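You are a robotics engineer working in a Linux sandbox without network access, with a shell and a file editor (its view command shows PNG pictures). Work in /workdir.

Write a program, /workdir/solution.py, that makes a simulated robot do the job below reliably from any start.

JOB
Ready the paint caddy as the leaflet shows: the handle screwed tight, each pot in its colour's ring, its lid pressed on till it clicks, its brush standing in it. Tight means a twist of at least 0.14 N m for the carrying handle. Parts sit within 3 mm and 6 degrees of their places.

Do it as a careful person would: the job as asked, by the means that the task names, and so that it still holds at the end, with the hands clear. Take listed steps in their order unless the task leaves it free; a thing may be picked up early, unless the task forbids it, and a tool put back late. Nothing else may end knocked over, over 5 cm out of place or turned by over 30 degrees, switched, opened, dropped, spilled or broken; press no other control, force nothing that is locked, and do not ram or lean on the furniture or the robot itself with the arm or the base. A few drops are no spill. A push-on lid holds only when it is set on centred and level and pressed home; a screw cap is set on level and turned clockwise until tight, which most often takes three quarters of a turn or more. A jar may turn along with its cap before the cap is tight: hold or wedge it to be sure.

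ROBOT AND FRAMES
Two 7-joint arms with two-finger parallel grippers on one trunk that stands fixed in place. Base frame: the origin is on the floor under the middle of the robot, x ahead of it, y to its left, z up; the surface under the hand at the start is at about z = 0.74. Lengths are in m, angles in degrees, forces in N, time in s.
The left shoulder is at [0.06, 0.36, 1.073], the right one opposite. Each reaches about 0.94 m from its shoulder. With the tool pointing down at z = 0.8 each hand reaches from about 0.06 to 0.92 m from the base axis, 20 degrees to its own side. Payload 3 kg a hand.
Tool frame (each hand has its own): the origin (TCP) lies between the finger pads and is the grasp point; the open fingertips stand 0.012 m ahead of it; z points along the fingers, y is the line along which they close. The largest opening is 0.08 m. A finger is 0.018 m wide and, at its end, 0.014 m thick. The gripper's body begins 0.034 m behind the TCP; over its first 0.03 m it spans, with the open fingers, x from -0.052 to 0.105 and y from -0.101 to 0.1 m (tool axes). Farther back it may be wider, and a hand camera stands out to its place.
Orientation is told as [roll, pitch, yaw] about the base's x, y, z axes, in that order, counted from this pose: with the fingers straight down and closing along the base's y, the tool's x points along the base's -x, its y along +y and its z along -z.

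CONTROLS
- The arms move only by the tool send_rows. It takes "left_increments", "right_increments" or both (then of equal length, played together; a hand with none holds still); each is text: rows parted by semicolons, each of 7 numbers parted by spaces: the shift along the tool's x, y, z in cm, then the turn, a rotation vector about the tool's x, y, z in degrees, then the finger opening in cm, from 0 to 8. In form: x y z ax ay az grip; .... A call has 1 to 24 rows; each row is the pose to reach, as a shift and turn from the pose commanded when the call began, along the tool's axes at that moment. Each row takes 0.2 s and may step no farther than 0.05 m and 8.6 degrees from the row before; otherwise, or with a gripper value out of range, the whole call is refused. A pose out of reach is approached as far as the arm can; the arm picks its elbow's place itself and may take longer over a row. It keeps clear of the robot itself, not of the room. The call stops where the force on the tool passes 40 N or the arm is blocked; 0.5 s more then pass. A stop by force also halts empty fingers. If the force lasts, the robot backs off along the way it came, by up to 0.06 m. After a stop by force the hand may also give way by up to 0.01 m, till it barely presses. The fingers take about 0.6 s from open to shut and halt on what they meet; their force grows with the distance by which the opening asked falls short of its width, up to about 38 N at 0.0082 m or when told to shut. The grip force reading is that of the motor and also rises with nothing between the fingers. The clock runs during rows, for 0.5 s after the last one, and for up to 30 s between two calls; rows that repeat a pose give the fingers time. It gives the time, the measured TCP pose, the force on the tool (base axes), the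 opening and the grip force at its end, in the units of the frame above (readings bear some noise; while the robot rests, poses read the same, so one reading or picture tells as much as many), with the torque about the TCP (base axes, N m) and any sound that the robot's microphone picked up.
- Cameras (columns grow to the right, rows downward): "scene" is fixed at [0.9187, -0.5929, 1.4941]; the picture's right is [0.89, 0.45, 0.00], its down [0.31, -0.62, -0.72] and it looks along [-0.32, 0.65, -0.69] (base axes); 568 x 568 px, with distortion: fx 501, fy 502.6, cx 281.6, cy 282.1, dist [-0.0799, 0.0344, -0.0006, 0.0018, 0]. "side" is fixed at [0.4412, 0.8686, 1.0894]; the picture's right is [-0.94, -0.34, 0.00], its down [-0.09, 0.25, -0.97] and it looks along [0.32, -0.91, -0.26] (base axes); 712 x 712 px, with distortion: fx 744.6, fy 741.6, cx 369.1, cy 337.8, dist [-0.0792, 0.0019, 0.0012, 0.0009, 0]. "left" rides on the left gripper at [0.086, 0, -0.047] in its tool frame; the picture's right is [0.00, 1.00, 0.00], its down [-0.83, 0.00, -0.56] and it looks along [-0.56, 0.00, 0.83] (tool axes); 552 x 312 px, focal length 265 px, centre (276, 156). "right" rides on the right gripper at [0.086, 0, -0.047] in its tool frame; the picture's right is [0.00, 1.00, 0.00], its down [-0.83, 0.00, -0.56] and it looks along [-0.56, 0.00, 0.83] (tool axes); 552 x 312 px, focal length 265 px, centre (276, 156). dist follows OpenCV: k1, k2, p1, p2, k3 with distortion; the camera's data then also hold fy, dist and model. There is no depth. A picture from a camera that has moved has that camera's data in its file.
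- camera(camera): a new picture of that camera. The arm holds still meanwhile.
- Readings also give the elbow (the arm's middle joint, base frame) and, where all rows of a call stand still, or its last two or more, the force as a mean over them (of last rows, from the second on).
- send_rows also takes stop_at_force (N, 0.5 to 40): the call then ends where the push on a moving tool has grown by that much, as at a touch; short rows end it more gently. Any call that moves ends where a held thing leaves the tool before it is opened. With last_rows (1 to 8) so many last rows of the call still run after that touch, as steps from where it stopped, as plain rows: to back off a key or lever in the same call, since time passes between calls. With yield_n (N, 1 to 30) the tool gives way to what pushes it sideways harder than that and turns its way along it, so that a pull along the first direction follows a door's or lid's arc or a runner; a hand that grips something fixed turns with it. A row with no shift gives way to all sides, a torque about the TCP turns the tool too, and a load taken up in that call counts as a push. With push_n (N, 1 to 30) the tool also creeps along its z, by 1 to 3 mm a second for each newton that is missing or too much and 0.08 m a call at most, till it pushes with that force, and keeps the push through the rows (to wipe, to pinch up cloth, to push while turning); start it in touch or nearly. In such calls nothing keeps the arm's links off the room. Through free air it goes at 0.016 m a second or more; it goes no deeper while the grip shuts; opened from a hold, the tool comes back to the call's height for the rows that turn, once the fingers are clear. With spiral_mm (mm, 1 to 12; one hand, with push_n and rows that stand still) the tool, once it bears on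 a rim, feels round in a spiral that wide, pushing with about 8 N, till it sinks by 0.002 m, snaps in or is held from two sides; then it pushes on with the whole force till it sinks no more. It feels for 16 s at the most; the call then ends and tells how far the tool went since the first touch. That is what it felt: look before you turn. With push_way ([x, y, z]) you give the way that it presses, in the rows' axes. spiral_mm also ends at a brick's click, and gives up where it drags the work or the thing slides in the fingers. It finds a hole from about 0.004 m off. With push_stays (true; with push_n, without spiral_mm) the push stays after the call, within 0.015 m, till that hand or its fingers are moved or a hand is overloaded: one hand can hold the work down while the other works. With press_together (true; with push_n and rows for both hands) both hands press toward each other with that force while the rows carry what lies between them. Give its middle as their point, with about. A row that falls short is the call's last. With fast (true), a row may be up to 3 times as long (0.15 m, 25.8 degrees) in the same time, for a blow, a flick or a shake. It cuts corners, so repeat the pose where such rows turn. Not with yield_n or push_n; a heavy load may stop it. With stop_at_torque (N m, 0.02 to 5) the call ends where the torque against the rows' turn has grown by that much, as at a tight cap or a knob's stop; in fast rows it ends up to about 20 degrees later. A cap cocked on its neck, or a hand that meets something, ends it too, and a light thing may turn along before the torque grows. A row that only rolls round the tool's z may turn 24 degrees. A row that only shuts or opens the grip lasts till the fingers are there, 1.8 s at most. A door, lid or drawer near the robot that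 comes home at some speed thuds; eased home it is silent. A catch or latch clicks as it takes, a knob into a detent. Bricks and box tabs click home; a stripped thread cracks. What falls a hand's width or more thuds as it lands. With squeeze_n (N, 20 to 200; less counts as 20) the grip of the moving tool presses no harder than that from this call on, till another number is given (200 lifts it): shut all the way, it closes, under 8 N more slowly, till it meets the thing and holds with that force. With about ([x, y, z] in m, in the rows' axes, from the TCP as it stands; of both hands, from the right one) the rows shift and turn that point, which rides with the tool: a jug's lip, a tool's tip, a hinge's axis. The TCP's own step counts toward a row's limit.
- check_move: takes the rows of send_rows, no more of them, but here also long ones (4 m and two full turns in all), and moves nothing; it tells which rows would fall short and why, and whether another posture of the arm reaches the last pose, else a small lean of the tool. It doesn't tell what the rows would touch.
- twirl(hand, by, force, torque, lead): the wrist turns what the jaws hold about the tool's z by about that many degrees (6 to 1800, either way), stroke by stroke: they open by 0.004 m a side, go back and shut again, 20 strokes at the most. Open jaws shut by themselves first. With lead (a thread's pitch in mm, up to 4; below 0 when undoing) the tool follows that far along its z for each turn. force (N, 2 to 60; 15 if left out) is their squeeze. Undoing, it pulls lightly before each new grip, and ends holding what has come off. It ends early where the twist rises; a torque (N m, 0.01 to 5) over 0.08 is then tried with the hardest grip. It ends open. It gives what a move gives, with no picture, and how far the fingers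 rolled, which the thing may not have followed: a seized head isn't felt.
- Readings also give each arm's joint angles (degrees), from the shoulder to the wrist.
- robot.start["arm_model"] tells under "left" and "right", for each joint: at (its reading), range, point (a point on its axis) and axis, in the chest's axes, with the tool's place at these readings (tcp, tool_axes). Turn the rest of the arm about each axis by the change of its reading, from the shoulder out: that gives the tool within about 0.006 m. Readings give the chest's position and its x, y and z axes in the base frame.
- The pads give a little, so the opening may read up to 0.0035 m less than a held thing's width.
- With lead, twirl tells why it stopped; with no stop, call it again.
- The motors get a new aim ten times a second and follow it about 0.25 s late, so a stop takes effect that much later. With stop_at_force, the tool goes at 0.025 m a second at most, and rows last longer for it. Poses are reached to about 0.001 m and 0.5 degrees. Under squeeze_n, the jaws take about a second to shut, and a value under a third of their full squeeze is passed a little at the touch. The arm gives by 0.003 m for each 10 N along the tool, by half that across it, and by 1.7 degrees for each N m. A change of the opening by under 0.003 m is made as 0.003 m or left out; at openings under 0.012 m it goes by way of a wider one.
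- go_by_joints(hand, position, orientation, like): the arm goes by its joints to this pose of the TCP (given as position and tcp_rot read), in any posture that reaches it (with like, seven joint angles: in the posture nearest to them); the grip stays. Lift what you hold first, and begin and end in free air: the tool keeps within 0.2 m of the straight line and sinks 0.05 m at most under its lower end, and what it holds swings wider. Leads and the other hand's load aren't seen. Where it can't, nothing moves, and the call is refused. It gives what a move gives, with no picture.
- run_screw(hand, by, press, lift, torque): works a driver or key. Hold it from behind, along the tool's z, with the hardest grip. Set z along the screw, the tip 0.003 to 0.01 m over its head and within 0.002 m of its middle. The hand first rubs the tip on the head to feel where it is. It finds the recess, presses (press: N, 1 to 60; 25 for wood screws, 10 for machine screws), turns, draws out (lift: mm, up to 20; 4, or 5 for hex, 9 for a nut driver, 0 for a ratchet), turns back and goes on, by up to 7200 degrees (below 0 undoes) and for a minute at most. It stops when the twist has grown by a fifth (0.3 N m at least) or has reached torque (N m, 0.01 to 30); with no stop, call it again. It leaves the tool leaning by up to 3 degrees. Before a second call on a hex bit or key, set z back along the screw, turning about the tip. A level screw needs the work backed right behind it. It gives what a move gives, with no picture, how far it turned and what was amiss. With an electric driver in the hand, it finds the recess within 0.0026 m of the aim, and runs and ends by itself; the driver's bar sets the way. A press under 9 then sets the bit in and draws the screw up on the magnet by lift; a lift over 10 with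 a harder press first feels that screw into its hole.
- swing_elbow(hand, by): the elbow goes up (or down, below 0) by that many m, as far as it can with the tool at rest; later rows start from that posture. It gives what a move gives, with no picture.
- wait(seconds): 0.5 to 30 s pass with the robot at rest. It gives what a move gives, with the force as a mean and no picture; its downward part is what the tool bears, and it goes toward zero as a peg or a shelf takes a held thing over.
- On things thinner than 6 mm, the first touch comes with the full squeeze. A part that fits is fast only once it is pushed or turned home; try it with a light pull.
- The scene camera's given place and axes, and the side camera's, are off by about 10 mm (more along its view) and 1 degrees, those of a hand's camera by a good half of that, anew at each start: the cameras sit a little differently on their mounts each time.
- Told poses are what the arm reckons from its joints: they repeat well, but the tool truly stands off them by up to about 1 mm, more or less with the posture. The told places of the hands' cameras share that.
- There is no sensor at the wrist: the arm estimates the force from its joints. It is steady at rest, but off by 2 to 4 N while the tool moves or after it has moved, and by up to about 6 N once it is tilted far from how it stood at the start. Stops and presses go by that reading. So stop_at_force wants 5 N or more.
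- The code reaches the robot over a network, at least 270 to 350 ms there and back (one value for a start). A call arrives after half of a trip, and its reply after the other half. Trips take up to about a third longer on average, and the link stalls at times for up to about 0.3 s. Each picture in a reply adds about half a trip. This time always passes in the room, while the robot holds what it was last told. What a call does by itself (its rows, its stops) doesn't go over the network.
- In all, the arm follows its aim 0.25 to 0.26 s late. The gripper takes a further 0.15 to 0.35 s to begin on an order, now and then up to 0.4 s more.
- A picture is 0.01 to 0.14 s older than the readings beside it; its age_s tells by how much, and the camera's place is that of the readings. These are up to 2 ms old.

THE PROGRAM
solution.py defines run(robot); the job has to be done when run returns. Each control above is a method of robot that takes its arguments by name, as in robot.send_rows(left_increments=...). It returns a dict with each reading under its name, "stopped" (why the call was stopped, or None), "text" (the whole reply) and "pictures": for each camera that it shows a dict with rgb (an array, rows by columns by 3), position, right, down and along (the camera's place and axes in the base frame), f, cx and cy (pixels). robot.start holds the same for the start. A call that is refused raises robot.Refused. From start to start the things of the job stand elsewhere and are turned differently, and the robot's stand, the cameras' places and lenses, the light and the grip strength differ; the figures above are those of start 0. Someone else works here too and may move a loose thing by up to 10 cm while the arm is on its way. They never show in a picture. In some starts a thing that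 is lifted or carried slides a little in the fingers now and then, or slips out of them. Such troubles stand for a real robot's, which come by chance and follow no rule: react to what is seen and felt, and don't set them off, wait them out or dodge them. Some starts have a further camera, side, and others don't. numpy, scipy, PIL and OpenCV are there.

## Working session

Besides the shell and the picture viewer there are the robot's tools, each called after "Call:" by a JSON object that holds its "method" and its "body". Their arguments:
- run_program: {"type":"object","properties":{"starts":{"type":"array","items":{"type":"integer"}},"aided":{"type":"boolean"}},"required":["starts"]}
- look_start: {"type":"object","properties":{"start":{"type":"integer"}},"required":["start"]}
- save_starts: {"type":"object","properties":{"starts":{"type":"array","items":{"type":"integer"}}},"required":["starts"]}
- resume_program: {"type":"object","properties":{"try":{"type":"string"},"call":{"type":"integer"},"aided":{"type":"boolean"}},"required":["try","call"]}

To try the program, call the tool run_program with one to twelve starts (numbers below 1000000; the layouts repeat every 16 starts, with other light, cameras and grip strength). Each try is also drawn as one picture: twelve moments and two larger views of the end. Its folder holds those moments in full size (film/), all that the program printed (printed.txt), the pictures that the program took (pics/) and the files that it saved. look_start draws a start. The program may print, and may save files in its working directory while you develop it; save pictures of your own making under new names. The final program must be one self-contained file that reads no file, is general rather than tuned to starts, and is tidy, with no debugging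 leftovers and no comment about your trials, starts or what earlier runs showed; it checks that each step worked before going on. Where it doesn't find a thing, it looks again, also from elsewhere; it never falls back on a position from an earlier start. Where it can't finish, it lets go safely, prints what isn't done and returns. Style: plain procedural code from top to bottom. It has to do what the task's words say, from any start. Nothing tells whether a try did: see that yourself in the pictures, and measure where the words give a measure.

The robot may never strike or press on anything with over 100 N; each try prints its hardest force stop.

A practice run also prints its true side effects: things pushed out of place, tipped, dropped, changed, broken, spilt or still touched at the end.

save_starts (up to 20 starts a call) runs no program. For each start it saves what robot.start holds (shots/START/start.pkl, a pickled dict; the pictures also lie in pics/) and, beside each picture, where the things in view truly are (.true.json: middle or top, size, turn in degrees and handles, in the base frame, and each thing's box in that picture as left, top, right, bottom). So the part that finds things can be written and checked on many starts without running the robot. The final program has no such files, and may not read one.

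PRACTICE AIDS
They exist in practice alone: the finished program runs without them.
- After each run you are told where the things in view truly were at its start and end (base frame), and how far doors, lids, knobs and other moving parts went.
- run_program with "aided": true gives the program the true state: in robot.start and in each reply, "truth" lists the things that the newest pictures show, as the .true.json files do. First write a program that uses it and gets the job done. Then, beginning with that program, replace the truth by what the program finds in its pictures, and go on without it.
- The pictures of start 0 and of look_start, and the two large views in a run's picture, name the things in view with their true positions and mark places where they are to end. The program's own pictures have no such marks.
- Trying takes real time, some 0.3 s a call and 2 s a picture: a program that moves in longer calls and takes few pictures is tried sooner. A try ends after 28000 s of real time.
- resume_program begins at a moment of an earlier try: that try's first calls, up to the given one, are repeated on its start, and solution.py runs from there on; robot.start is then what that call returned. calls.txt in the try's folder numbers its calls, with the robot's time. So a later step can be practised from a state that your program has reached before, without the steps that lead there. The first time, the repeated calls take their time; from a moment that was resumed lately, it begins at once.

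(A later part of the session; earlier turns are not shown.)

```bash
cd /workdir && cat src/50_steps.py
```

```text
# ---------------------------------------------------------------- choosing how to hold things

def place_for(world, kind, colour, driven=False):
    """A part as it stands when it first touches down in its place on the block, or once it is driven home."""
    base = block_frame(rings_of(world))[0] if kind == "handle" else world["things"]["ring", colour]["foot"]
    foot = base + (SEAT[kind] + (0 if driven else DRIVE.get(kind, 0))) * UP
    return dict(new_thing(kind, colour, foot), sunk=base[2] + {"pot": 0.002, "brush": 0.056}.get(kind, -1))


def is_home(world, thing):
    """Whether a part sits on its place, even if it isn't pressed or screwed down, or is a brush that leans."""
    off = thing["foot"] - place_for(world, *name_of(thing))["foot"]
    aside, tilt = (0.014, 12) if thing["kind"] == "brush" else (0.005, 6)
    return np.linalg.norm(off[:2]) < aside and -0.009 < off[2] < 0.005 and tilt_of(thing) < tilt


def is_done(world, thing):
    return is_home(world, thing) and (thing["kind"] not in DRIVE or name_of(thing) in world["fast"])


def lean_of(world, brush):
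    """How far the top of a brush in its lid's hole is aside from upright."""
    return (along(brush, GRIP["brush"]) - place_for(world, *name_of(brush))["foot"]) * [1, 1, 0]


def over_floor(pose, floor):
    """The pose, raised if need be so that the fingertips stay clear of a floor at that height."""
    lean = np.radians(pose[4])
    tip = pose[2] - 0.012 * np.cos(lean) - 0.009 * abs(np.sin(lean))
    return pose + max(floor + 0.003 - tip, 0) * RISE


def ways_to_hold(thing):
    """Copies of a part, each with a place to hold it by, the best first."""
    kind = thing["kind"]
    if is_lying(thing):
        return [dict(thing, grip=grip) for grip in GRIPS_LYING[kind]]
    return [dict(thing, grip=GRIP[kind] if tilt_of(thing) < 90 else HEIGHT[kind] - GRIP[kind])]


def grip_pose(world, thing, lean, yaw):
    """The pose with that lean and about that yaw in which the fingers close across a thing's axis."""
    if 10 < tilt_of(thing) < 170:
        heading = np.degrees(np.arctan2(thing["axis"][1], thing["axis"][0]))
        yaw = heading + 180 * round((yaw - heading) / 180)
    point = along(thing, thing["grip"])
    floor = max(world["table"], (point[2] - width_of(thing) / 2) * is_lying(thing))
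    return over_floor(np.array([*point, 0, lean, yaw]), floor)


def holds(world, hand, thing, cloud, opening, rise):
    """The hand's good poses on a thing, their merits, and the slants of the fingers against the thing's axis."""
    leans = np.arange(-60, 66, 10 if tilt_of(thing) < 10 else 5)
    poses = np.unique([grip_pose(world, thing, *way) for way in product(leans, yaws(hand))], axis=0)
    merits = merit(world, hand, poses, opening, cloud, rise)
    axes = thing["axis"] @ attitude(poses)
    return poses[merits > 0], merits[merits > 0], np.degrees(np.arctan2(axes[:, 0], -axes[:, 2]))[merits > 0]


def ways_to_take(world, thing, cloud):
    """Each hand's good poses for taking a thing, with their merits and slants; hands without any are left out."""
    takes = {hand: holds(world, hand, thing, cloud, width_of(thing) + 0.018, 0.06) for hand in SIDE}
    return {hand: take for hand, take in takes.items() if len(take[0])}


def choose_grip(world, takes, goal, cloud, steepest=180):
    """The best hand and pose among those for taking a thing so that it can be put down as goal, or None.
    A hand whose camera keeps missing the thing gives way to the other."""
    kind, best, choice = goal["kind"], -np.inf, None
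    liked = 0 if kind == "handle" else -20
    for hand, (picks, pick_merits, pick_slants) in takes.items():
        puts, put_merits, put_slants = holds(world, hand, goal, cloud, width_of(goal) + 0.012, HOVER[kind] + 0.01)
        mismatch = (pick_slants[:, None] - put_slants + 180) % 360 - 180
        scores = (np.minimum(pick_merits[:, None], put_merits) + 0.3 * (pick_merits[:, None] + put_merits)
                  - 0.006 * abs(put_slants - liked) - 0.0005 * abs(picks[:, 5:] - puts[:, 5]) - 0.02 * abs(mismatch)
                  - 0.15 * (hand != world["holder"]) - max(world["misses"].count(hand) - 1, 0))
        between_puts = (abs(mismatch - 4) < 5).any(1) & (abs(mismatch + 4) < 5).any(1)
        scores[(abs(mismatch) > 5.1) | (abs(put_slants) > steepest) | ~between_puts[:, None]] = -np.inf
        if scores.max(initial=-np.inf) > best:
            best, choice = scores.max(), (hand, picks[np.argmax(scores.max(1))])
        if best > 1.8:
            break
    return choice


def spare_places(world, kind, colour, cloud):
    """Ways to put a part down on the bare table near the block: standing first, then lying."""
    stud = block_frame(rings_of(world))[0]
    spots = [stud - BLOCK_TOP * UP - radius * level_axis(angle)
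             for radius in (0.21, 0.26) for angle in np.radians([15, -5, 30, -25])]
    spots = [spot for spot in spots if np.linalg.norm(cloud[:, :2] - spot[:2], axis=1).min() > 0.075][:3]
    standing = [new_thing(kind, colour, spot) for spot in spots if kind != "brush"]
    axes = [level_axis(angle) for angle in np.radians([90, -90, 0, 180])]
    return standing + [new_thing(kind, colour, spot + RADIUS[kind] * UP - HEIGHT[kind] / 2 * axis, axis)
                       for spot in spots[:2] for axis in axes]


def plan(world, thing):
    """The hand and pose to take a part with, and where to put it down between if one grip won't get it home.
    The place to hold it by is noted on the part. None if no hand can take it where it is."""
    (kind, colour), cloud = name_of(thing), np.vstack([obstacles(world, thing), *world["bumps"]])
    home, steepest = place_for(world, kind, colour), 5 if kind == "handle" else 180
    for way in ways_to_hold(thing):
        takes, fallback = ways_to_take(world, way, cloud), None
        thing.update(way)
        choice = choose_grip(world, takes, dict(home, grip=way["grip"]), cloud, steepest)
        if choice:
            return *choice, None
        for stop in spare_places(world, kind, colour, cloud):
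            choice = choose_grip(world, takes, dict(stop, grip=way["grip"]), cloud)
            if choice:
                again, fallback = ways_to_hold(stop)[0], fallback or (*choice, stop)
                takes_again = ways_to_take(world, again, cloud)
                if choose_grip(world, takes_again, dict(home, grip=again["grip"]), cloud, steepest):
                    return *choice, stop
        if fallback:
            return fallback
    return None


def plan_push(world, thing):
    """For a part that lies hemmed in: a hand, and the poses from and to which its shut fingertips push the part
    lengthwise toward where it can be taken."""
    kind, cloud = thing["kind"], np.vstack([obstacles(world, thing), *world["bumps"]])
    line = along(thing, np.linspace(0, HEIGHT[kind], 12)[:, None])
    for distance, sign in product((0.05, 0.1, 0.15, 0.2) if is_lying(thing) else (), (1, -1)):
        way, end = sign * thing["axis"] * [1, 1, 0] / np.hypot(*thing["axis"][:2]), line[::sign][0]
        offsets = cloud[:, None] - np.vstack([line + share * distance * way for share in (0.5, 1)])
        if ((np.linalg.norm(offsets[..., :2], axis=2) < 0.008) & (offsets[..., 2] > 0)).any():
            continue
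        moved = dict(thing, foot=thing["foot"] + distance * way)
        for hand in SIDE if any(ways_to_take(world, held, cloud) for held in ways_to_hold(moved)) else ():
            poses = np.array([over_floor(np.array([*end, 0, lean, yaw]), max(end[2] - RADIUS[kind], world["table"]))
                              for lean, yaw in product((0, -15, 15, -30, 30), yaws(hand))])
            shifts = np.linspace(-0.016 - RADIUS[kind], distance, 7)[:, None] * np.append(way, np.zeros(3))
            merits = np.minimum.accumulate([merit(world, hand, poses + shift, 0, cloud, 0.06) for shift in shifts])
            last = max((merits.max(1) > 0).sum() - 1, 0)
            if np.linalg.norm(shifts[last] - shifts[0]) > 0.06:
                return hand, *(poses[np.argmax(merits[last])] + shifts[[0, last]])
    world["bumps"] = []
    raise RuntimeError("no hand can take it where it is")


def put_pose(world, thing, goal, yaw):
    """The pose at about that yaw in which a held thing comes to be as goal."""
    foot, axis = thing["in_hand"]
    lean, roll = np.degrees(np.arctan2(axis[0], np.hypot(*axis[1:]) * np.sign(-axis[2]))), 0
    if tilt_of(goal) < 10:
        roll = np.degrees(np.arctan(axis[1] / -axis[2]))
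    else:
        heading = np.degrees(np.arctan2(goal["axis"][1], goal["axis"][0]))
        half_turns = round((yaw - heading) / 180)
        yaw, lean = heading + 180 * half_turns, (lean + 90 * (-1) ** half_turns + 180) % 360 - 180
    pose = np.array([0, 0, 0, roll, lean, yaw])
    pose[:3] = goal["foot"] - attitude(pose) @ foot
    return over_floor(pose, world["table"])


# ---------------------------------------------------------------- taking and putting

def aim(world, hand, view, pose):
    """A pose found in a view, in the arm's own reckoning."""
    return pose + np.append(pose_of(world, hand)[:3] - view["tool"], np.zeros(3))


def see_again(world, view, group, spread, reaches=(12, 6, 3, 2)):
    """Fits a group of things anew. Gives them as they are now seen (as they were, if too little of them shows),
    or None if they aren't there."""
    moved = [dict(thing) for thing in group]
    share, count = fit([view], moved, list(world["things"].values()), spread, reaches)
    return group if count < 20 else moved if share > 0.4 else None


def follow_block(world, view):
    """Keeps track of the block, which slides easily."""
    riders = riders_of(world)
    seen = see_again(world, view, riders, NUDGED)
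    if seen is None:
        raise RuntimeError("the block is no longer where it was")
    for rider, moved in zip(riders, seen):
        rider.update(moved)


def note_hold(view, load):
    load["in_hand"] = (load["foot"] - view["tool"]) @ view["tool_axes"], load["axis"] @ view["tool_axes"]


def fit_load(world, view, load, spread, frame):
    """Fits the thing between the fingers, and tells how well that went."""
    alike = [rider for rider in riders_of(world) if rider["colour"] == load["colour"] and load["kind"] != "brush"]
    view = dict(view, free=np.ones_like(view["free"]))
    share, count = fit([view], [load], alike, spread, (20, 10, 5, 3, 2), view["tool"], frame)
    note_hold(view, load)
    return share * min(1, count / 40)


def see_load(world, view):
    """Looks whether the held thing has slid or swung between the fingers. Tells whether it can be made out."""
    load, tool, between = world["load"], view["tool"], view["tool_axes"][:, 1]
    carry_along(load, tool, view["tool_axes"])
    best, found = 0.4, None
    for swing in (0, 12, -12, 25, -25, 45, -45):
        turn = Rotation.from_rotvec(np.radians(swing) * between)
        guess = dict(load, foot=tool + turn.apply(load["foot"] - tool), axis=turn.apply(load["axis"]))
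        share = fit_load(world, view, guess, SLID, np.c_[np.cross(between, guess["axis"]), between, guess["axis"]])
        if share > best + 0.05 * bool(found):
            best, found = share, guess
        if best > 0.6:
            break
    end = SHAPES[load["kind"]][0][0][0]
    if found and np.linalg.norm(project(view, along(found, end)) - project(view, along(load, end))) > 3:
        load.update(found)
    return found is not None


def look_closely(world, hand, thing, pose):
    """Brings the open hand close over its pose on a thing, and sees exactly where the thing is."""
    take_turn(world, hand)
    if hand not in world["calibrated"]:
        calibrate(world, hand)
    world["opening"][hand] = width_of(thing) + 0.018
    travel(world, hand, pose + 0.055 * RISE)
    view, spread = look(world, hand), SHOVED
    if tilt_of(thing) < 4 and abs(thing["foot"][2] - world["table"] - TRAY_FLOOR) < 0.006:
        spread = STANDING * [1, 1, 0.3, 1, 1, 1]
        if thing["kind"] == "brush":
            thing["foot"][2], thing["axis"], spread[2] = world["table"] + TRAY_FLOOR, UP, 0.0002
    seen = see_again(world, view, [thing], spread, (20, 10, 5, 3, 2))
    if seen is None or np.linalg.norm(along(seen[0], thing["grip"]) - along(thing, thing["grip"])) > 0.012:
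        world["misses"].append(hand)
        raise RuntimeError("it isn't seen where it was")
    thing.update(seen[0], sunk=0)
    world["misses"] = []
    return view


def take_hold(world, hand, thing, pose, view):
    """Comes down on a thing as that view shows it, and grips it."""
    width = width_of(thing)
    wanted = aim(world, hand, view, grip_pose(world, thing, pose[4], pose[5]))
    move(world, hand, wanted + 0.04 * RISE)
    if move(world, hand, wanted - 0.003 * is_lying(thing) * RISE, stop_at_force=8):
        lift(world, hand, 0.002)
        here = pose_of(world, hand)
        if here[2] > wanted[2] + 0.007:
            world["bumps"] += [here[:3] + attitude(here) @ [0, side * (width / 2 + 0.016), 0.012] for side in (1, -1)]
            raise RuntimeError("the fingers met something on the way down")
    set_fingers(world, hand, 0, squeeze_n=200)
    if abs(world["reading"][hand + "_opening"] - width + 0.001) > 0.004:
        raise RuntimeError("the fingers missed it")
    view = look(world, hand)
    between = view["tool_axes"][:, 1]
    thing["foot"] = thing["foot"] - between * ((along(thing, thing["grip"]) - view["tool"]) @ between)
    note_hold(view, thing)
    held = dict(thing)
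    if fit_load(world, view, held, GRIPPED if tilt_of(thing) < 4 else IN_PLACE, np.eye(3)) > 0.6:
        thing.update(held)
    world["load"], world["bumps"] = thing, []


def push(world, hand, start, end):
    """Pushes a lying part along with the shut fingertips."""
    take_turn(world, hand)
    world["opening"][hand], world["stale"] = 0, True
    travel(world, hand, start + 0.055 * RISE)
    if move(world, hand, start, stop_at_force=8):
        lift(world, hand, 0.002)
    move(world, hand, end + max(pose_of(world, hand)[2] - end[2], 0) * RISE, stop_at_force=10)
    lift(world, hand, 0.055)


def bring_over(world, hand, goal, hover):
    """Carries the held thing to hang over goal."""
    load, here = world["load"], pose_of(world, hand)
    poses = np.unique([put_pose(world, load, goal, yaw) for yaw in yaws(hand)], axis=0)
    merits = merit(world, hand, poses, width_of(load) + 0.012, obstacles(world, load), hover + 0.01, least_gap=0)
    scores = merits - 0.0005 * abs(poses[:, 5] - here[5])
    if load["kind"] == "handle":
        scores += 0.002 * poses[:, 5]
    if merits.max() < 0:
        raise RuntimeError("it can't be put there as it is held")
    travel(world, hand, poses[np.argmax(np.where(merits > 0, scores, -9))] + hover * RISE)


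def line_up(world, hand):
    """Brings the held part exactly over its place, by sight. Gives the pose in which it will touch down."""
    load = world["load"]
    kind, colour = load["kind"], load["colour"]
    for _ in range(4):
        view = look(world, hand)
        if not see_load(world, view):
            raise RuntimeError("it can't be made out between the fingers")
        follow_block(world, view)
        goal = place_for(world, kind, colour)
        if kind in STANDS_ON:
            seen = see_again(world, view, [world["things"][STANDS_ON[kind], colour]], NUDGED / 2, (6, 3, 2))
            goal["foot"][:2] = (seen or [goal])[0]["foot"][:2]
        here = pose_of(world, hand)
        pose = aim(world, hand, view, put_pose(world, load, goal, here[5]))
        move(world, hand, pose + HOVER[kind] * RISE, 0.01)
        if np.linalg.norm((pose - here)[:2]) < 0.003 and np.linalg.norm((pose - here)[3:]) < 1.5:
            return pose
    raise RuntimeError("it doesn't come to rest over its place")


def lower(world, hand, pose):
    """Goes down to a little under the pose, till the held thing touches. Gives how far above the pose that was."""
    lift(world, hand, pose[2] - 0.006 - pose_of(world, hand)[2], 0.003, stop_at_force=6)
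    return pose_of(world, hand)[2] - pose[2]


def let_go(world, hand):
    load, world["load"] = world["load"], None
    set_fingers(world, hand, width_of(load) + 0.012)
    lift(world, hand, 0.055)


def put_aside(world, hand, stop):
    bring_over(world, hand, stop, 0.045)
    view = look(world, hand)
    see_load(world, view)
    pose = aim(world, hand, view, put_pose(world, world["load"], stop, pose_of(world, hand)[5]))
    move(world, hand, pose + 0.02 * RISE)
    lower(world, hand, pose)
    let_go(world, hand)


def steer(world, hand, pose):
    """Brings the held part's foot over where it is in the pose, more finely than a single move does."""
    foot = world["load"]["in_hand"][0]
    for _ in range(4):
        here = pose_of(world, hand)
        off = (pose[:3] - here[:3] + (attitude(pose) - attitude(here)) @ foot)[:2]
        if np.linalg.norm(off) < 0.0004:
            return
        move(world, hand, here + [*off, 0, 0, 0, 0])


def seat(world, hand):
    """Lowers the held part into its place, feeling a little to each side if it catches on an edge.
    A brush catches with its bristles in the hole already, where a wide feel would set it askew."""
    kind = world["load"]["kind"]
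    shifts = [0, *np.exp(1j * np.pi / 3 * np.array([0, 2, 4, 3, 1, 5]))] + [-2, 2, -3, 3] * (kind != "brush")
    for _ in range(3):
        pose = line_up(world, hand)
        for shift in shifts:
            aside = 0.0014 * shift * np.exp(1j * np.radians(pose[5]))
            steer(world, hand, pose + [aside.real, aside.imag, 0, 0, 0, 0])
            if lower(world, hand, pose) < (0.012 if kind == "brush" else 0.004):
                return
            lift(world, hand, 0.004)
        steer(world, hand, pose)
        lift(world, hand, pose[2] + HOVER[kind] - pose_of(world, hand)[2])
    raise RuntimeError("it doesn't go in")


def press_home(world, hand):
    """Presses the held lid down till it clicks. Tells whether it did."""
    pressed = 0
    while not world["clicks"] and pressed < 0.02 and world["reading"][hand + "_force"][2] < 30:
        depth = 0.002 if pressed else 0.006
        lift(world, hand, -depth, 0.001)
        pressed += depth
    lift(world, hand, max(pressed - 0.002, 0), 0.003)
    return world["clicks"] > 0


def twist_withstood(world, hand):
    """Bears down on the handle, turns it slowly a little further and lets go. Gives the twist that it withstood,
    as the drop in torque on letting go: that reading is only steady while the arm rests."""
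    poses = np.tile(pose_of(world, hand) - 0.0035 * RISE, (8, 1))
    poses[:, 5] -= [0, 0, 2, 4, 6, 8, 8, 8]
    send(world, hand, poses, squeeze_n=200)
    torque = world["reading"][hand + "_wrist_torque"][2]
    set_fingers(world, hand, 0.05)
    return torque - world["reading"][hand + "_wrist_torque"][2]


def stroke_range(world, hand, handle):
    """The yaws between which the hand can turn freely round the handle."""
    grips = np.array([grip_pose(world, place_for(world, *name_of(handle)), 0, yaw) for yaw in np.sort(yaws(hand))])
    good = (reach(world, hand, grips)[0] > 15) & (clearance(world, grips, 0.05, obstacles(world, handle)) > 0.01)
    first = last = np.argmin(abs(grips[:, 5] - pose_of(world, hand)[5]))
    while last > 0 and good[last - 1]:
        last -= 1
    while first < len(good) - 1 and good[first + 1]:
        first += 1
    return grips[first, 5], max(grips[last, 5], grips[first, 5] - 260)


def screw_tight(world, hand):
    """Turns the seated handle clockwise, stroke by stroke, bearing down so that the block stays put.
    Tells whether it got tight."""
    handle, world["load"] = world["load"], None
    (start, end), turned = stroke_range(world, hand, handle), 0
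    for stroke in range(25):
        here = pose_of(world, hand)
        angles = np.arange(0, max(here[5] - end, 0) + 1, 12 if stroke else 8)[:23]
        steps = np.outer(angles, [0, 0, -PITCH / 360, 0, 0, -1])
        if not stroke:
            arm = here[:3] - handle["foot"]
            steps[:, :3] += Rotation.from_euler("z", -angles[:, None], degrees=True).apply(arm) - arm
        lift(world, hand, -0.0035)
        stopped = send(world, hand, pose_of(world, hand) + steps, stop_at_torque=0.25)
        turned += here[5] - pose_of(world, hand)[5]
        if stopped and twist_withstood(world, hand) > TIGHT:
            return True
        set_fingers(world, hand, 0.05)
        if turned > 2300:
            break
        view = look(world, hand)
        follow_block(world, view)
        handle.update(place_for(world, *name_of(handle)))
        handle["foot"][2] -= min(turned / 360 * PITCH, DRIVE["handle"])
        move(world, hand, aim(world, hand, view, grip_pose(world, handle, 0, pose_of(world, hand)[5])))
        here = pose_of(world, hand)
        send(world, hand, np.linspace(here, np.append(here[:5], start), 15)[1:])
        set_fingers(world, hand, 0, squeeze_n=25)
    set_fingers(world, hand, 0.05)
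    return False


def see_seated(world, hand, thing):
    """Looks whether a part that was let go of sits in its place, and notes how. Gives the view."""
    view = look(world, hand)
    follow_block(world, view)
    thing.update(place_for(world, *name_of(thing), driven=True))
    spread, reaches = (LEANING, (20, 10, 5, 3, 2)) if thing["kind"] == "brush" else (IN_PLACE, (8, 4, 2))
    seen = see_again(world, view, [thing], spread, reaches)
    if seen is None or seen[0] is thing or not is_home(world, seen[0]):
        raise RuntimeError("it doesn't sit as it should")
    thing.update(seen[0])
    return view


def make_fast(world, hand, thing):
    """Screws or presses the seated part home, lets go of it, and looks whether it sits as it should."""
    kind, colour = name = name_of(thing)
    if kind == "handle":
        fast = screw_tight(world, hand)
        lift(world, hand, 0.055)
    else:
        fast = kind != "lid" or press_home(world, hand)
        let_go(world, hand)
    thing.update(place_for(world, kind, colour, driven=True))
    if not fast:
        raise RuntimeError("it isn't fast")
    world["fast"].add(name)
    view = see_seated(world, hand, thing)
    if kind in ("pot", "lid") and doubt_of_way([view], thing) > 0.25:
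        raise RuntimeError("it seems to be upside down")
    if kind == "handle" and thing["foot"][2] > place_for(world, kind, colour, driven=True)["foot"][2] + 0.002:
        world["fast"].discard(name)
        raise RuntimeError("it isn't screwed all the way down")


def set_upright(world, brush):
    """Stands up a brush that leans in its lid's hole, by all but closing the fingers round its upright place.
    It isn't pulled out for that, as it would take the pot along."""
    for _ in range(3):
        lean, upright, choices = lean_of(world, brush), place_for(world, *name_of(brush)), []
        if np.linalg.norm(lean) < UPRIGHT:
            return
        for hand in world["calibrated"]:
            poses, merits, _ = holds(world, hand, upright, obstacles(world, brush), 0.04, 0.06)
            scores = merits + 4 * abs(attitude(poses)[:, :, 1] @ lean) / np.linalg.norm(lean)
            choices += [(score, hand, pose) for score, pose in zip(scores, poses)]
        if not choices:
            break
        _, hand, pose = max(choices, key=lambda choice: choice[0])
        take_turn(world, hand)
        world["opening"][hand] = 0.04
        travel(world, hand, pose + 0.055 * RISE)
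        view = see_seated(world, hand, brush)
        pose = aim(world, hand, view, grip_pose(world, place_for(world, *name_of(brush)), pose[4], pose[5]))
        if not move(world, hand, pose, stop_at_force=8):
            set_fingers(world, hand, width_of(brush) + 0.002)
            set_fingers(world, hand, 0.04)
        lift(world, hand, 0.055)
        see_seated(world, hand, brush)
    if np.linalg.norm(lean_of(world, brush)) > 1.5 * UPRIGHT:
        raise RuntimeError("it leans")


def work_on(world, name):
    """Takes a part a step further from wherever it is: into its place, or to where it can be taken better."""
    kind, thing = name[0], world["things"][name]
    if not is_done(world, thing):
        choice = plan(world, thing)
        if choice is None:
            push(world, *plan_push(world, thing))
            return
        hand, pose, stop = choice
        view = look_closely(world, hand, thing, pose)
        if is_done(world, thing):
            return
        if tilt_of(thing) > 10 and doubt_of_way([view], thing) > 0.15:
            thing.update(turned_over(thing))
            return
        on_stud = kind == "handle" and is_home(world, thing)
        world["fast"].discard(name)
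        take_hold(world, hand, thing, pose, view)
        if not on_stud:
            lift(world, hand, 0.08 if kind == "brush" and tilt_of(thing) < 30 else 0.045)
            if stop is not None:
                put_aside(world, hand, stop)
                return
            bring_over(world, hand, place_for(world, *name), HOVER[kind])
            world["clicks"] = 0
            seat(world, hand)
        make_fast(world, hand, thing)
    if kind == "brush":
        set_upright(world, thing)
    thing.update(place_for(world, *name, driven=True), placed=True)


def clear_hand(world):
    """Puts down what the hand holds and takes the hand up."""
    hand, load = world["holder"], world["load"]
    if load is None:
        if world["opening"][hand] == 0:
            set_fingers(world, hand, world["reading"][hand + "_opening"] + 0.012)
        lift(world, hand, 0.05 if pose_of(world, hand)[2] < world["table"] + 0.22 else 0)
        return
    for stop in spare_places(world, load["kind"], load["colour"], obstacles(world, load)):
        try:
            return put_aside(world, hand, stop)
        except RuntimeError:
            if world["load"] is None:
                return
    lift(world, hand, -0.3, stop_at_force=6)
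    let_go(world, hand)


def set_back(world, subject, trouble):
    """After a trouble: frees the hand, and trusts no place till the table has been looked over again."""
    print(f"{subject}: {trouble}")
    world["stale"] = True
    try:
        clear_hand(world)
    except Exception as further:
        print(f"freeing the hand: {further}")


def fit_part(world, name):
    """Gets one part into its place, looking over the table anew after each setback."""
    for _ in range(5):
        if is_placed(world, name) or not is_due(world, name):
            return
        try:
            if world["stale"] or name in world["missing"]:
                survey(world, name)
            work_on(world, name)
        except Exception as trouble:
            set_back(world, f"{name[1]} {name[0]}", trouble)


def check_caddy(world):
    """Looks at the caddy from two sides, and takes back the parts that are no longer seen in their places."""
    take_turn(world, "left")
    views = look_round(world, block_frame(rings_of(world))[0] + 0.05 * UP)
    riders = find_block(world, views, riders_of(world))
    if riders is None:
        raise RuntimeError("the block can't be found")
    for rider in riders:
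        world["things"][name_of(rider)].update(rider)
    for rider in map(dict, riders[3:]):
        share, count = fit(views, [rider], riders, IN_PLACE, (6, 3, 2))
        leans = rider["kind"] == "brush" and np.linalg.norm(lean_of(world, rider)) > 1.5 * UPRIGHT
        if count >= 20 and (share < 0.4 or leans or not is_home(world, rider)):
            world["things"][name_of(rider)]["placed"] = False
            world["stale"] = True


def run(robot):
    start = robot.start
    world = {"robot": robot, "reading": start, "arms": start["arm_model"], "chest": np.array(start["chest position"]),
             "opening": {hand: start[hand + "_opening"] for hand in SIDE}, "holder": "right", "load": None,
             "mount": {hand: np.zeros(6) for hand in SIDE}, "calibrated": set(), "clicks": 0, "fast": set(),
             "table": TABLE, "leaflet": (np.inf, 0), "things": {}, "fixtures": {}, "bumps": [], "missing": [],
             "misses": [], "stale": True}
    set_up(world)
    farthest_first = [ring["colour"] for ring in sorted(rings_of(world), key=lambda ring: -ring["foot"][0])]
    order = [*PARTS[:1] * 2, *product(("pot", "lid", "brush"), farthest_first * 2)]
    for _ in range(3):
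        for name in order:
            fit_part(world, name)
        try:
            check_caddy(world)
        except Exception as trouble:
            set_back(world, "last look", trouble)
        if all(is_placed(world, name) for name in PARTS):
            break
    try:
        park(world, world["holder"])
    except Exception as trouble:
        set_back(world, "parking", trouble)
    undone = [f"the {colour} {kind}" for kind, colour in PARTS if not is_placed(world, (kind, colour))]
    print("Not done: " + ", ".join(undone) if undone else "The paint caddy is ready.")
```

```bash
cd /workdir && cp solution.py dev/final_v3.py && python3 - <<'E'
import ast,collections
t=ast.parse(open('solution.py').read())
uses=collections.Counter(n.id for n in ast.walk(t) if isinstance(n,ast.Name) and isinstance(n.ctx,ast.Load))
for n in t.body:
    if isinstance(n,ast.FunctionDef) and not uses[n.name]: print('unused fn',n.name)
    if isinstance(n,ast.Assign):
        for x in n.targets:
            if not uses[x.id]: print('unused const',x.id)
for f in ast.walk(t):
    if isinstance(f,ast.FunctionDef):
        st={n.id for n in ast.walk(f) if isinstance(n,ast.Name) and isinstance(n.ctx,ast.Store)}|{a.arg for a in f.args.args}
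        ld={n.id for n in ast.walk(f) if isinstance(n,ast.Name) and isinstance(n.ctx,ast.Load)}
        if st-ld-{'_'}: print(f.name,st-ld-{'_'})
E
grep -n "open(\|truth\|pickle" solution.py; awk 'length>120' solution.py | wc -l
```

```text
unused fn run
0
```

Call:
{"method": "run_program", "body": {"starts": [4000,4001,4002,4003,4004,4005,4006,4007]}}

```text
start 4000: the program ran to its end; ended at 583 s after 325 calls; force stops 0; side effects: none; picture: runs/036_start4000/film.png
truly, at the start (base frame, m): paint caddy block middle [0.69, 0.083, 0.762], turned 152.0 degrees; red paint pot middle [0.729, 0.407, 0.771], turned 114.0 degrees; stubby red brush middle [0.826, -0.234, 0.811], turned -88.0 degrees; yellow paint pot middle [0.675, 0.344, 0.771], turned -100.0 degrees; stubby yellow brush middle [0.676, -0.24, 0.811], turned -88.0 degrees; blue paint pot middle [0.844, 0.411, 0.771], turned -100.0 degrees; stubby blue brush middle [0.751, -0.237, 0.811], turned -88.0 degrees; carrying handle middle [0.822, 0.314, 0.819], turned 80.0 degrees; red funnel lid middle [0.747, -0.134, 0.755], turned 92.0 degrees; yellow funnel lid middle [0.662, -0.142, 0.755], turned 92.0 degrees; blue funnel lid middle [0.833, -0.134, 0.755], turned 92.0 degrees; paint pot tray middle [0.751, 0.376, 0.749], turned -100.0 degrees; lid and brush tray middle [0.749, -0.179, 0.764], turned -88.0 degrees
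truly, at the end (base frame, m): paint caddy block middle [0.688, 0.083, 0.762], turned 150.0 degrees; red paint pot middle [0.759, 0.096, 0.779], turned 117.0 degrees; stubby red brush middle [0.759, 0.096, 0.823], turned -78.0 degrees; yellow paint pot middle [0.665, 0.043, 0.779], turned -99.0 degrees; stubby yellow brush middle [0.665, 0.043, 0.823], turned -48.0 degrees; blue paint pot middle [0.665, 0.15, 0.779], turned -109.0 degrees; stubby blue brush middle [0.664, 0.149, 0.823], turned -88.0 degrees; carrying handle middle [0.696, 0.096, 0.846], turned -151.0 degrees; red funnel lid middle [0.759, 0.096, 0.81], turned 5.0 degrees; yellow funnel lid middle [0.665, 0.043, 0.81], turned 112.0 degrees; blue funnel lid middle [0.665, 0.15, 0.81], turned 103.0 degrees; purple dabber middle [0.42, 0.83, 0.765], turned -90.0 degrees; orange dabber middle [0.471, 0.919, 0.769], turned -90.0 degrees; yellow painting shirt middle [0.647, 0.858, 0.772], its own corners (two of the hem, then the upper outer ends) [[0.63, 0.812, 0.741], [0.635, 0.877, 0.741], [0.63, 0.944, 0.741], [0.688, 0.798, 0.741]], the middle of its top edge [0.64, 0.899, 0.774], 19% lying open; white tub middle [0.44, 0.95, 0.76], turned -90.0 degrees
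The paint caddy is ready.

start 4001: the program ran to its end; ended at 578 s after 330 calls; force stops 0; side effects: none; picture: runs/036_start4001/film.png
truly, at the start (base frame, m): paint caddy block middle [0.675, 0.139, 0.762], turned 152.0 degrees; red paint pot middle [0.689, 0.489, 0.771], turned 40.0 degrees; stubby red brush middle [0.787, -0.177, 0.811], turned -87.0 degrees; yellow paint pot middle [0.615, 0.394, 0.771], turned -97.0 degrees; stubby yellow brush middle [0.637, -0.185, 0.811], turned -87.0 degrees; blue paint pot middle [0.781, 0.468, 0.771], turned -97.0 degrees; stubby blue brush middle [0.712, -0.181, 0.811], turned -87.0 degrees; carrying handle middle [0.763, 0.37, 0.819], turned 83.0 degrees; red funnel lid middle [0.703, -0.12, 0.755], turned -124.0 degrees; yellow funnel lid middle [0.621, -0.087, 0.755], turned 93.0 degrees; blue funnel lid middle [0.793, -0.076, 0.755], turned 93.0 degrees; paint pot tray middle [0.69, 0.429, 0.749], turned -97.0 degrees; lid and brush tray middle [0.709, -0.123, 0.764], turned -87.0 degrees; paint caddy leaflet middle [0.965, 0.13, 0.873], turned -91.0 degrees
truly, at the end (base frame, m): paint caddy block middle [0.665, 0.138, 0.762], turned 141.0 degrees; red paint pot middle [0.735, 0.141, 0.779], turned 52.0 degrees; stubby red brush middle [0.734, 0.141, 0.823], turned -88.0 degrees; yellow paint pot middle [0.635, 0.102, 0.779], turned -128.0 degrees; stubby yellow brush middle [0.635, 0.101, 0.823], turned -86.0 degrees; blue paint pot middle [0.653, 0.209, 0.779], turned -97.0 degrees; stubby blue brush middle [0.653, 0.209, 0.823], turned -86.0 degrees; carrying handle middle [0.674, 0.15, 0.846], turned -169.0 degrees; red funnel lid middle [0.735, 0.141, 0.81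], turned 148.0 degrees; yellow funnel lid middle [0.635, 0.102, 0.81], turned 112.0 degrees; blue funnel lid middle [0.653, 0.209, 0.81], turned 103.0 degrees; purple dabber middle [0.37, 0.88, 0.765], turned -90.0 degrees; yellow painting shirt middle [0.597, 0.908, 0.772], its own corners (two of the hem, then the upper outer ends) [[0.58, 0.862, 0.741], [0.585, 0.927, 0.741], [0.58, 0.994, 0.741], [0.638, 0.847, 0.741]], the middle of its top edge [0.59, 0.949, 0.774], 19% lying open; orange dabber middle [0.421, 0.969, 0.769], turned -90.0 degrees; white tub middle [0.39, 1.0, 0.76], turned -90.0 degrees
The paint caddy is ready.

start 4002: the program ran to its end; ended at 545 s after 313 calls; force stops 0; side effects: none; picture: runs/036_start4002/film.png
truly, at the start (base frame, m): paint caddy block middle [0.657, 0.212, 0.762], turned 23.0 degrees; red paint pot middle [0.609, 0.493, 0.771], turned -14.0 degrees; stubby red brush middle [0.728, -0.122, 0.811], turned -94.0 degrees; yellow paint pot middle [0.594, 0.411, 0.771], turned -87.0 degrees; stubby yellow brush middle [0.578, -0.111, 0.811], turned -94.0 degrees; blue paint pot middle [0.745, 0.513, 0.771], turned -87.0 degrees; stubby blue brush middle [0.653, -0.117, 0.811], turned -94.0 degrees; carrying handle middle [0.744, 0.413, 0.819], turned 93.0 degrees; red funnel lid middle [0.649, -0.056, 0.755], turned 105.0 degrees; yellow funnel lid middle [0.574, -0.012, 0.755], turned 86.0 degrees; blue funnel lid middle [0.746, -0.023, 0.755], turned 86.0 degrees; lid and brush tray middle [0.657, -0.059, 0.764], turned -94.0 degrees; paint pot tray middle [0.662, 0.459, 0.749], turned -87.0 degrees; paint caddy leaflet middle [0.92, 0.226, 0.873], turned -89.0 degrees
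truly, at the end (base frame, m): paint caddy block middle [0.668, 0.212, 0.762], turned 19.0 degrees; red paint pot middle [0.633, 0.151, 0.779], turned 6.0 degrees; stubby red brush middle [0.633, 0.151, 0.823], turned -95.0 degrees; yellow paint pot middle [0.654, 0.256, 0.779], turned -88.0 degrees; stubby yellow brush middle [0.654, 0.256, 0.823], turned -95.0 degrees; blue paint pot middle [0.734, 0.185, 0.779], turned -98.0 degrees; stubby blue brush middle [0.734, 0.185, 0.823], turned -145.0 degrees; carrying handle middle [0.673, 0.198, 0.846], turned -28.0 degrees; red funnel lid middle [0.633, 0.151, 0.81], turned -174.0 degrees; yellow funnel lid middle [0.654, 0.256, 0.81], turned 85.0 degrees; blue funnel lid middle [0.734, 0.185, 0.81], turned -15.0 degrees; purple dabber middle [0.32, 0.93, 0.765], turned -90.0 degrees; yellow painting shirt middle [0.547, 0.958, 0.772], its own corners (two of the hem, then the upper outer ends) [[0.53, 0.912, 0.741], [0.535, 0.977, 0.741], [0.53, 1.044, 0.741], [0.588, 0.897, 0.741]], the middle of its top edge [0.54, 0.999, 0.774], 19% lying open; orange dabber middle [0.371, 1.019, 0.769], turned -90.0 degrees; paint pot tray middle [0.662, 0.459, 0.749], turned -87.0 degrees
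The paint caddy is ready.

start 4003: the program ran to its end; ended at 600 s after 341 calls; force stops 0; side effects: none; picture: runs/036_start4003/film.png
truly, at the start (base frame, m): paint caddy block middle [0.65, 0.185, 0.762], turned 76.0 degrees; red paint pot middle [0.665, 0.445, 0.771], turned -112.0 degrees; stubby red brush middle [0.74, -0.133, 0.811], turned -87.0 degrees; yellow paint pot middle [0.596, 0.444, 0.771], turned -87.0 degrees; stubby yellow brush middle [0.591, -0.14, 0.811], turned -87.0 degrees; blue paint pot middle [0.746, 0.546, 0.771], turned -87.0 degrees; stubby blue brush middle [0.665, -0.137, 0.811], turned -87.0 degrees; carrying handle middle [0.746, 0.446, 0.819], turned 93.0 degrees; red funnel lid middle [0.653, -0.03, 0.755], turned -74.0 degrees; yellow funnel lid middle [0.575, -0.043, 0.755], turned 93.0 degrees; blue funnel lid middle [0.746, -0.032, 0.755], turned 93.0 degrees; lid and brush tray middle [0.662, -0.079, 0.764], turned -87.0 degrees; paint pot tray middle [0.664, 0.492, 0.749], turned -87.0 degrees
truly, at the end (base frame, m): paint caddy block middle [0.66, 0.19, 0.762], turned 75.0 degrees; red paint pot middle [0.69, 0.127, 0.779], turned -161.0 degrees; stubby red brush middle [0.69, 0.128, 0.823], turned -18.0 degrees; yellow paint pot middle [0.615, 0.202, 0.779], turned -88.0 degrees; stubby yellow brush middle [0.615, 0.202, 0.823], turned -87.0 degrees; blue paint pot middle [0.719, 0.23, 0.779], turned -87.0 degrees; stubby blue brush middle [0.718, 0.23, 0.823], turned -73.0 degrees; carrying handle middle [0.675, 0.186, 0.846], turned 164.0 degrees; red funnel lid middle [0.69, 0.127, 0.81], turned -125.0 degrees; yellow funnel lid middle [0.615, 0.202, 0.81], turned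 118.0 degrees; blue funnel lid middle [0.719, 0.23, 0.81], turned 44.0 degrees; paint pot tray middle [0.664, 0.492, 0.749], turned -87.0 degrees
blue brush: it slipped out of the fingers
The paint caddy is ready.

start 4004: the program ran to its end; ended at 881 s after 481 calls; force stops 0; side effects: none; picture: runs/036_start4004/film.png
truly, at the start (base frame, m): paint caddy block middle [0.648, 0.16, 0.762], turned -179.0 degrees; red paint pot middle [0.657, 0.466, 0.771], turned 156.0 degrees; stubby red brush middle [0.79, -0.188, 0.811], turned -90.0 degrees; yellow paint pot middle [0.645, 0.385, 0.771], turned -90.0 degrees; stubby yellow brush middle [0.64, -0.188, 0.811], turned -90.0 degrees; blue paint pot middle [0.8, 0.48, 0.771], turned -90.0 degrees; stubby blue brush middle [0.715, -0.188, 0.811], turned -90.0 degrees; carrying handle middle [0.795, 0.38, 0.819], turned 90.0 degrees; red funnel lid middle [0.708, -0.076, 0.755], turned 108.0 degrees; yellow funnel lid middle [0.629, -0.09, 0.755], turned 90.0 degrees; blue funnel lid middle [0.801, -0.088, 0.755], turned 90.0 degrees; paint pot tray middle [0.715, 0.43, 0.749], turned -90.0 degrees; lid and brush tray middle [0.715, -0.13, 0.764], turned -90.0 degrees; paint caddy leaflet middle [0.969, 0.182, 0.873], turned -89.0 degrees
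truly, at the end (base frame, m): paint caddy block middle [0.65, 0.162, 0.762], turned -179.0 degrees; red paint pot middle [0.704, 0.208, 0.779], turned 50.0 degrees; stubby red brush middle [0.703, 0.208, 0.823], turned -161.0 degrees; yellow paint pot middle [0.651, 0.115, 0.779], turned -91.0 degrees; stubby yellow brush middle [0.651, 0.115, 0.823], turned -69.0 degrees; blue paint pot middle [0.596, 0.208, 0.779], turned -95.0 degrees; stubby blue brush middle [0.595, 0.208, 0.823], turned -90.0 degrees; carrying handle middle [0.65, 0.177, 0.846], turned -139.0 degrees; red funnel lid middle [0.704, 0.208, 0.81], turned 58.0 degrees; yellow funnel lid middle [0.651, 0.115, 0.81], turned 139.0 degrees; blue funnel lid middle [0.596, 0.208, 0.81], turned 100.0 degrees; purple dabber middle [0.37, 0.88, 0.765], turned -90.0 degrees; yellow painting shirt middle [0.597, 0.908, 0.772], its own corners (two of the hem, then the upper outer ends) [[0.58, 0.862, 0.741], [0.585, 0.927, 0.741], [0.58, 0.994, 0.741], [0.638, 0.847, 0.741]], the middle of its top edge [0.59, 0.949, 0.774], 19% lying open; orange dabber middle [0.421, 0.969, 0.769], turned -90.0 degrees; white tub middle [0.39, 1.0, 0.76], turned -90.0 degrees
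red pot: it slipped out of the fingers
red pot: the fingers met something on the way down
red pot: no hand can take it where it is
red pot: the fingers met something on the way down
red pot: no hand can take it where it is
blue pot: it slipped out of the fingers
The paint caddy is ready.

start 4005: the program ran to its end; ended at 555 s after 319 calls; force stops 0; side effects: none; picture: runs/036_start4005/film.png
truly, at the start (base frame, m): paint caddy block middle [0.635, 0.111, 0.762], turned 107.0 degrees; red paint pot middle [0.611, 0.428, 0.771], turned -97.0 degrees; stubby red brush middle [0.734, -0.224, 0.811], turned -88.0 degrees; yellow paint pot middle [0.59, 0.325, 0.771], turned -86.0 degrees; stubby yellow brush middle [0.584, -0.23, 0.811], turned -88.0 degrees; blue paint pot middle [0.737, 0.432, 0.771], turned -86.0 degrees; stubby blue brush middle [0.659, -0.227, 0.811], turned -88.0 degrees; carrying handle middle [0.74, 0.332, 0.819], turned 94.0 degrees; red funnel lid middle [0.655, -0.124, 0.755], turned 92.0 degrees; yellow funnel lid middle [0.569, -0.133, 0.755], turned 92.0 degrees; blue funnel lid middle [0.741, -0.124, 0.755], turned 92.0 degrees; lid and brush tray middle [0.657, -0.169, 0.764], turned -88.0 degrees; paint caddy leaflet middle [0.915, 0.1, 0.873], turned -90.0 degrees; paint pot tray middle [0.656, 0.376, 0.749], turned -86.0 degrees
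truly, at the end (base frame, m): paint caddy block middle [0.635, 0.112, 0.762], turned 106.0 degrees; red paint pot middle [0.694, 0.074, 0.779], turned -127.0 degrees; stubby red brush middle [0.693, 0.074, 0.823], turned -87.0 degrees; yellow paint pot middle [0.59, 0.1, 0.779], turned -76.0 degrees; stubby yellow brush middle [0.59, 0.099, 0.823], turned -88.0 degrees; blue paint pot middle [0.664, 0.177, 0.779], turned -86.0 degrees; stubby blue brush middle [0.664, 0.177, 0.823], turned -107.0 degrees; carrying handle middle [0.649, 0.117, 0.846], turned -86.0 degrees; red funnel lid middle [0.694, 0.074, 0.81], turned -28.0 degrees; yellow funnel lid middle [0.59, 0.1, 0.81], turned 92.0 degrees; blue funnel lid middle [0.664, 0.177, 0.81], turned 73.0 degrees; yellow painting shirt middle [0.547, 0.858, 0.772], its own corners (two of the hem, then the upper outer ends) [[0.53, 0.812, 0.741], [0.535, 0.877, 0.741], [0.53, 0.944, 0.741], [0.588, 0.797, 0.741]], the middle of its top edge [0.54, 0.899, 0.774], 19% lying open; orange dabber middle [0.371, 0.919, 0.769], turned -90.0 degrees; white tub middle [0.34, 0.95, 0.76], turned -90.0 degrees
The paint caddy is ready.

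start 4006: the program ran to its end; ended at 594 s after 334 calls; force stops 0; side effects: none; picture: runs/036_start4006/film.png
truly, at the start (base frame, m): paint caddy block middle [0.627, 0.159, 0.762], turned -159.0 degrees; red paint pot middle [0.661, 0.428, 0.771], turned -170.0 degrees; stubby red brush middle [0.736, -0.178, 0.811], turned -86.0 degrees; yellow paint pot middle [0.584, 0.426, 0.771], turned -93.0 degrees; stubby yellow brush middle [0.586, -0.188, 0.811], turned -86.0 degrees; blue paint pot middle [0.744, 0.512, 0.771], turned -93.0 degrees; stubby blue brush middle [0.661, -0.183, 0.811], turned -86.0 degrees; carrying handle middle [0.733, 0.413, 0.819], turned 87.0 degrees; red funnel lid middle [0.654, -0.08, 0.755], turned 94.0 degrees; yellow funnel lid middle [0.568, -0.091, 0.755], turned 94.0 degrees; blue funnel lid middle [0.74, -0.077, 0.755], turned 94.0 degrees; lid and brush tray middle [0.657, -0.125, 0.764], turned -86.0 degrees; paint caddy leaflet middle [0.915, 0.15, 0.873], turned -90.0 degrees; paint pot tray middle [0.656, 0.467, 0.749], turned -93.0 degrees
truly, at the end (base frame, m): paint caddy block middle [0.627, 0.16, 0.762], turned -159.0 degrees; red paint pot middle [0.661, 0.221, 0.779], turned -171.0 degrees; stubby red brush middle [0.662, 0.221, 0.823], turned -136.0 degrees; yellow paint pot middle [0.643, 0.116, 0.779], turned -134.0 degrees; stubby yellow brush middle [0.643, 0.116, 0.823], turned -147.0 degrees; blue paint pot middle [0.56, 0.184, 0.779], turned -93.0 degrees; stubby blue brush middle [0.561, 0.184, 0.823], turned -86.0 degrees; carrying handle middle [0.621, 0.174, 0.846], turned -143.0 degrees; red funnel lid middle [0.661, 0.221, 0.81], turned 93.0 degrees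; yellow funnel lid middle [0.643, 0.116, 0.81], turned -76.0 degrees; blue funnel lid middle [0.56, 0.184, 0.81], turned 74.0 degrees; paint pot tray middle [0.656, 0.467, 0.749], turned -93.0 degrees
The paint caddy is ready.

start 4007: the program ran to its end; ended at 585 s after 345 calls; force stops 0; side effects: none; picture: runs/036_start4007/film.png
truly, at the start (base frame, m): paint caddy block middle [0.669, 0.207, 0.762], turned 138.0 degrees; red paint pot middle [0.66, 0.523, 0.771], turned 131.0 degrees; stubby red brush middle [0.79, -0.138, 0.811], turned -90.0 degrees; yellow paint pot middle [0.645, 0.435, 0.771], turned -90.0 degrees; stubby yellow brush middle [0.64, -0.138, 0.811], turned -90.0 degrees; blue paint pot middle [0.8, 0.53, 0.771], turned -90.0 degrees; stubby blue brush middle [0.715, -0.138, 0.811], turned -90.0 degrees; carrying handle middle [0.795, 0.43, 0.819], turned 90.0 degrees; red funnel lid middle [0.715, -0.035, 0.755], turned 90.0 degrees; yellow funnel lid middle [0.629, -0.04, 0.755], turned 90.0 degrees; blue funnel lid middle [0.801, -0.038, 0.755], turned 90.0 degrees; lid and brush tray middle [0.715, -0.08, 0.764], turned -90.0 degrees; paint pot tray middle [0.715, 0.48, 0.749], turned -90.0 degrees
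truly, at the end (base frame, m): paint caddy block middle [0.666, 0.207, 0.762], turned 135.0 degrees; red paint pot middle [0.737, 0.202, 0.779], turned 131.0 degrees; stubby red brush middle [0.737, 0.201, 0.823], turned 159.0 degrees; yellow paint pot middle [0.633, 0.174, 0.779], turned -79.0 degrees; stubby yellow brush middle [0.633, 0.175, 0.823], turned -87.0 degrees; blue paint pot middle [0.661, 0.278, 0.779], turned -90.0 degrees; stubby blue brush middle [0.661, 0.277, 0.824], turned -100.0 degrees; carrying handle middle [0.677, 0.218, 0.846], turned -132.0 degrees; red funnel lid middle [0.737, 0.202, 0.81], turned 0.0 degrees; yellow funnel lid middle [0.633, 0.174, 0.81], turned 91.0 degrees; blue funnel lid middle [0.661, 0.278, 0.81], turned 110.0 degrees
blue brush: it slipped out of the fingers
The paint caddy is ready.
```

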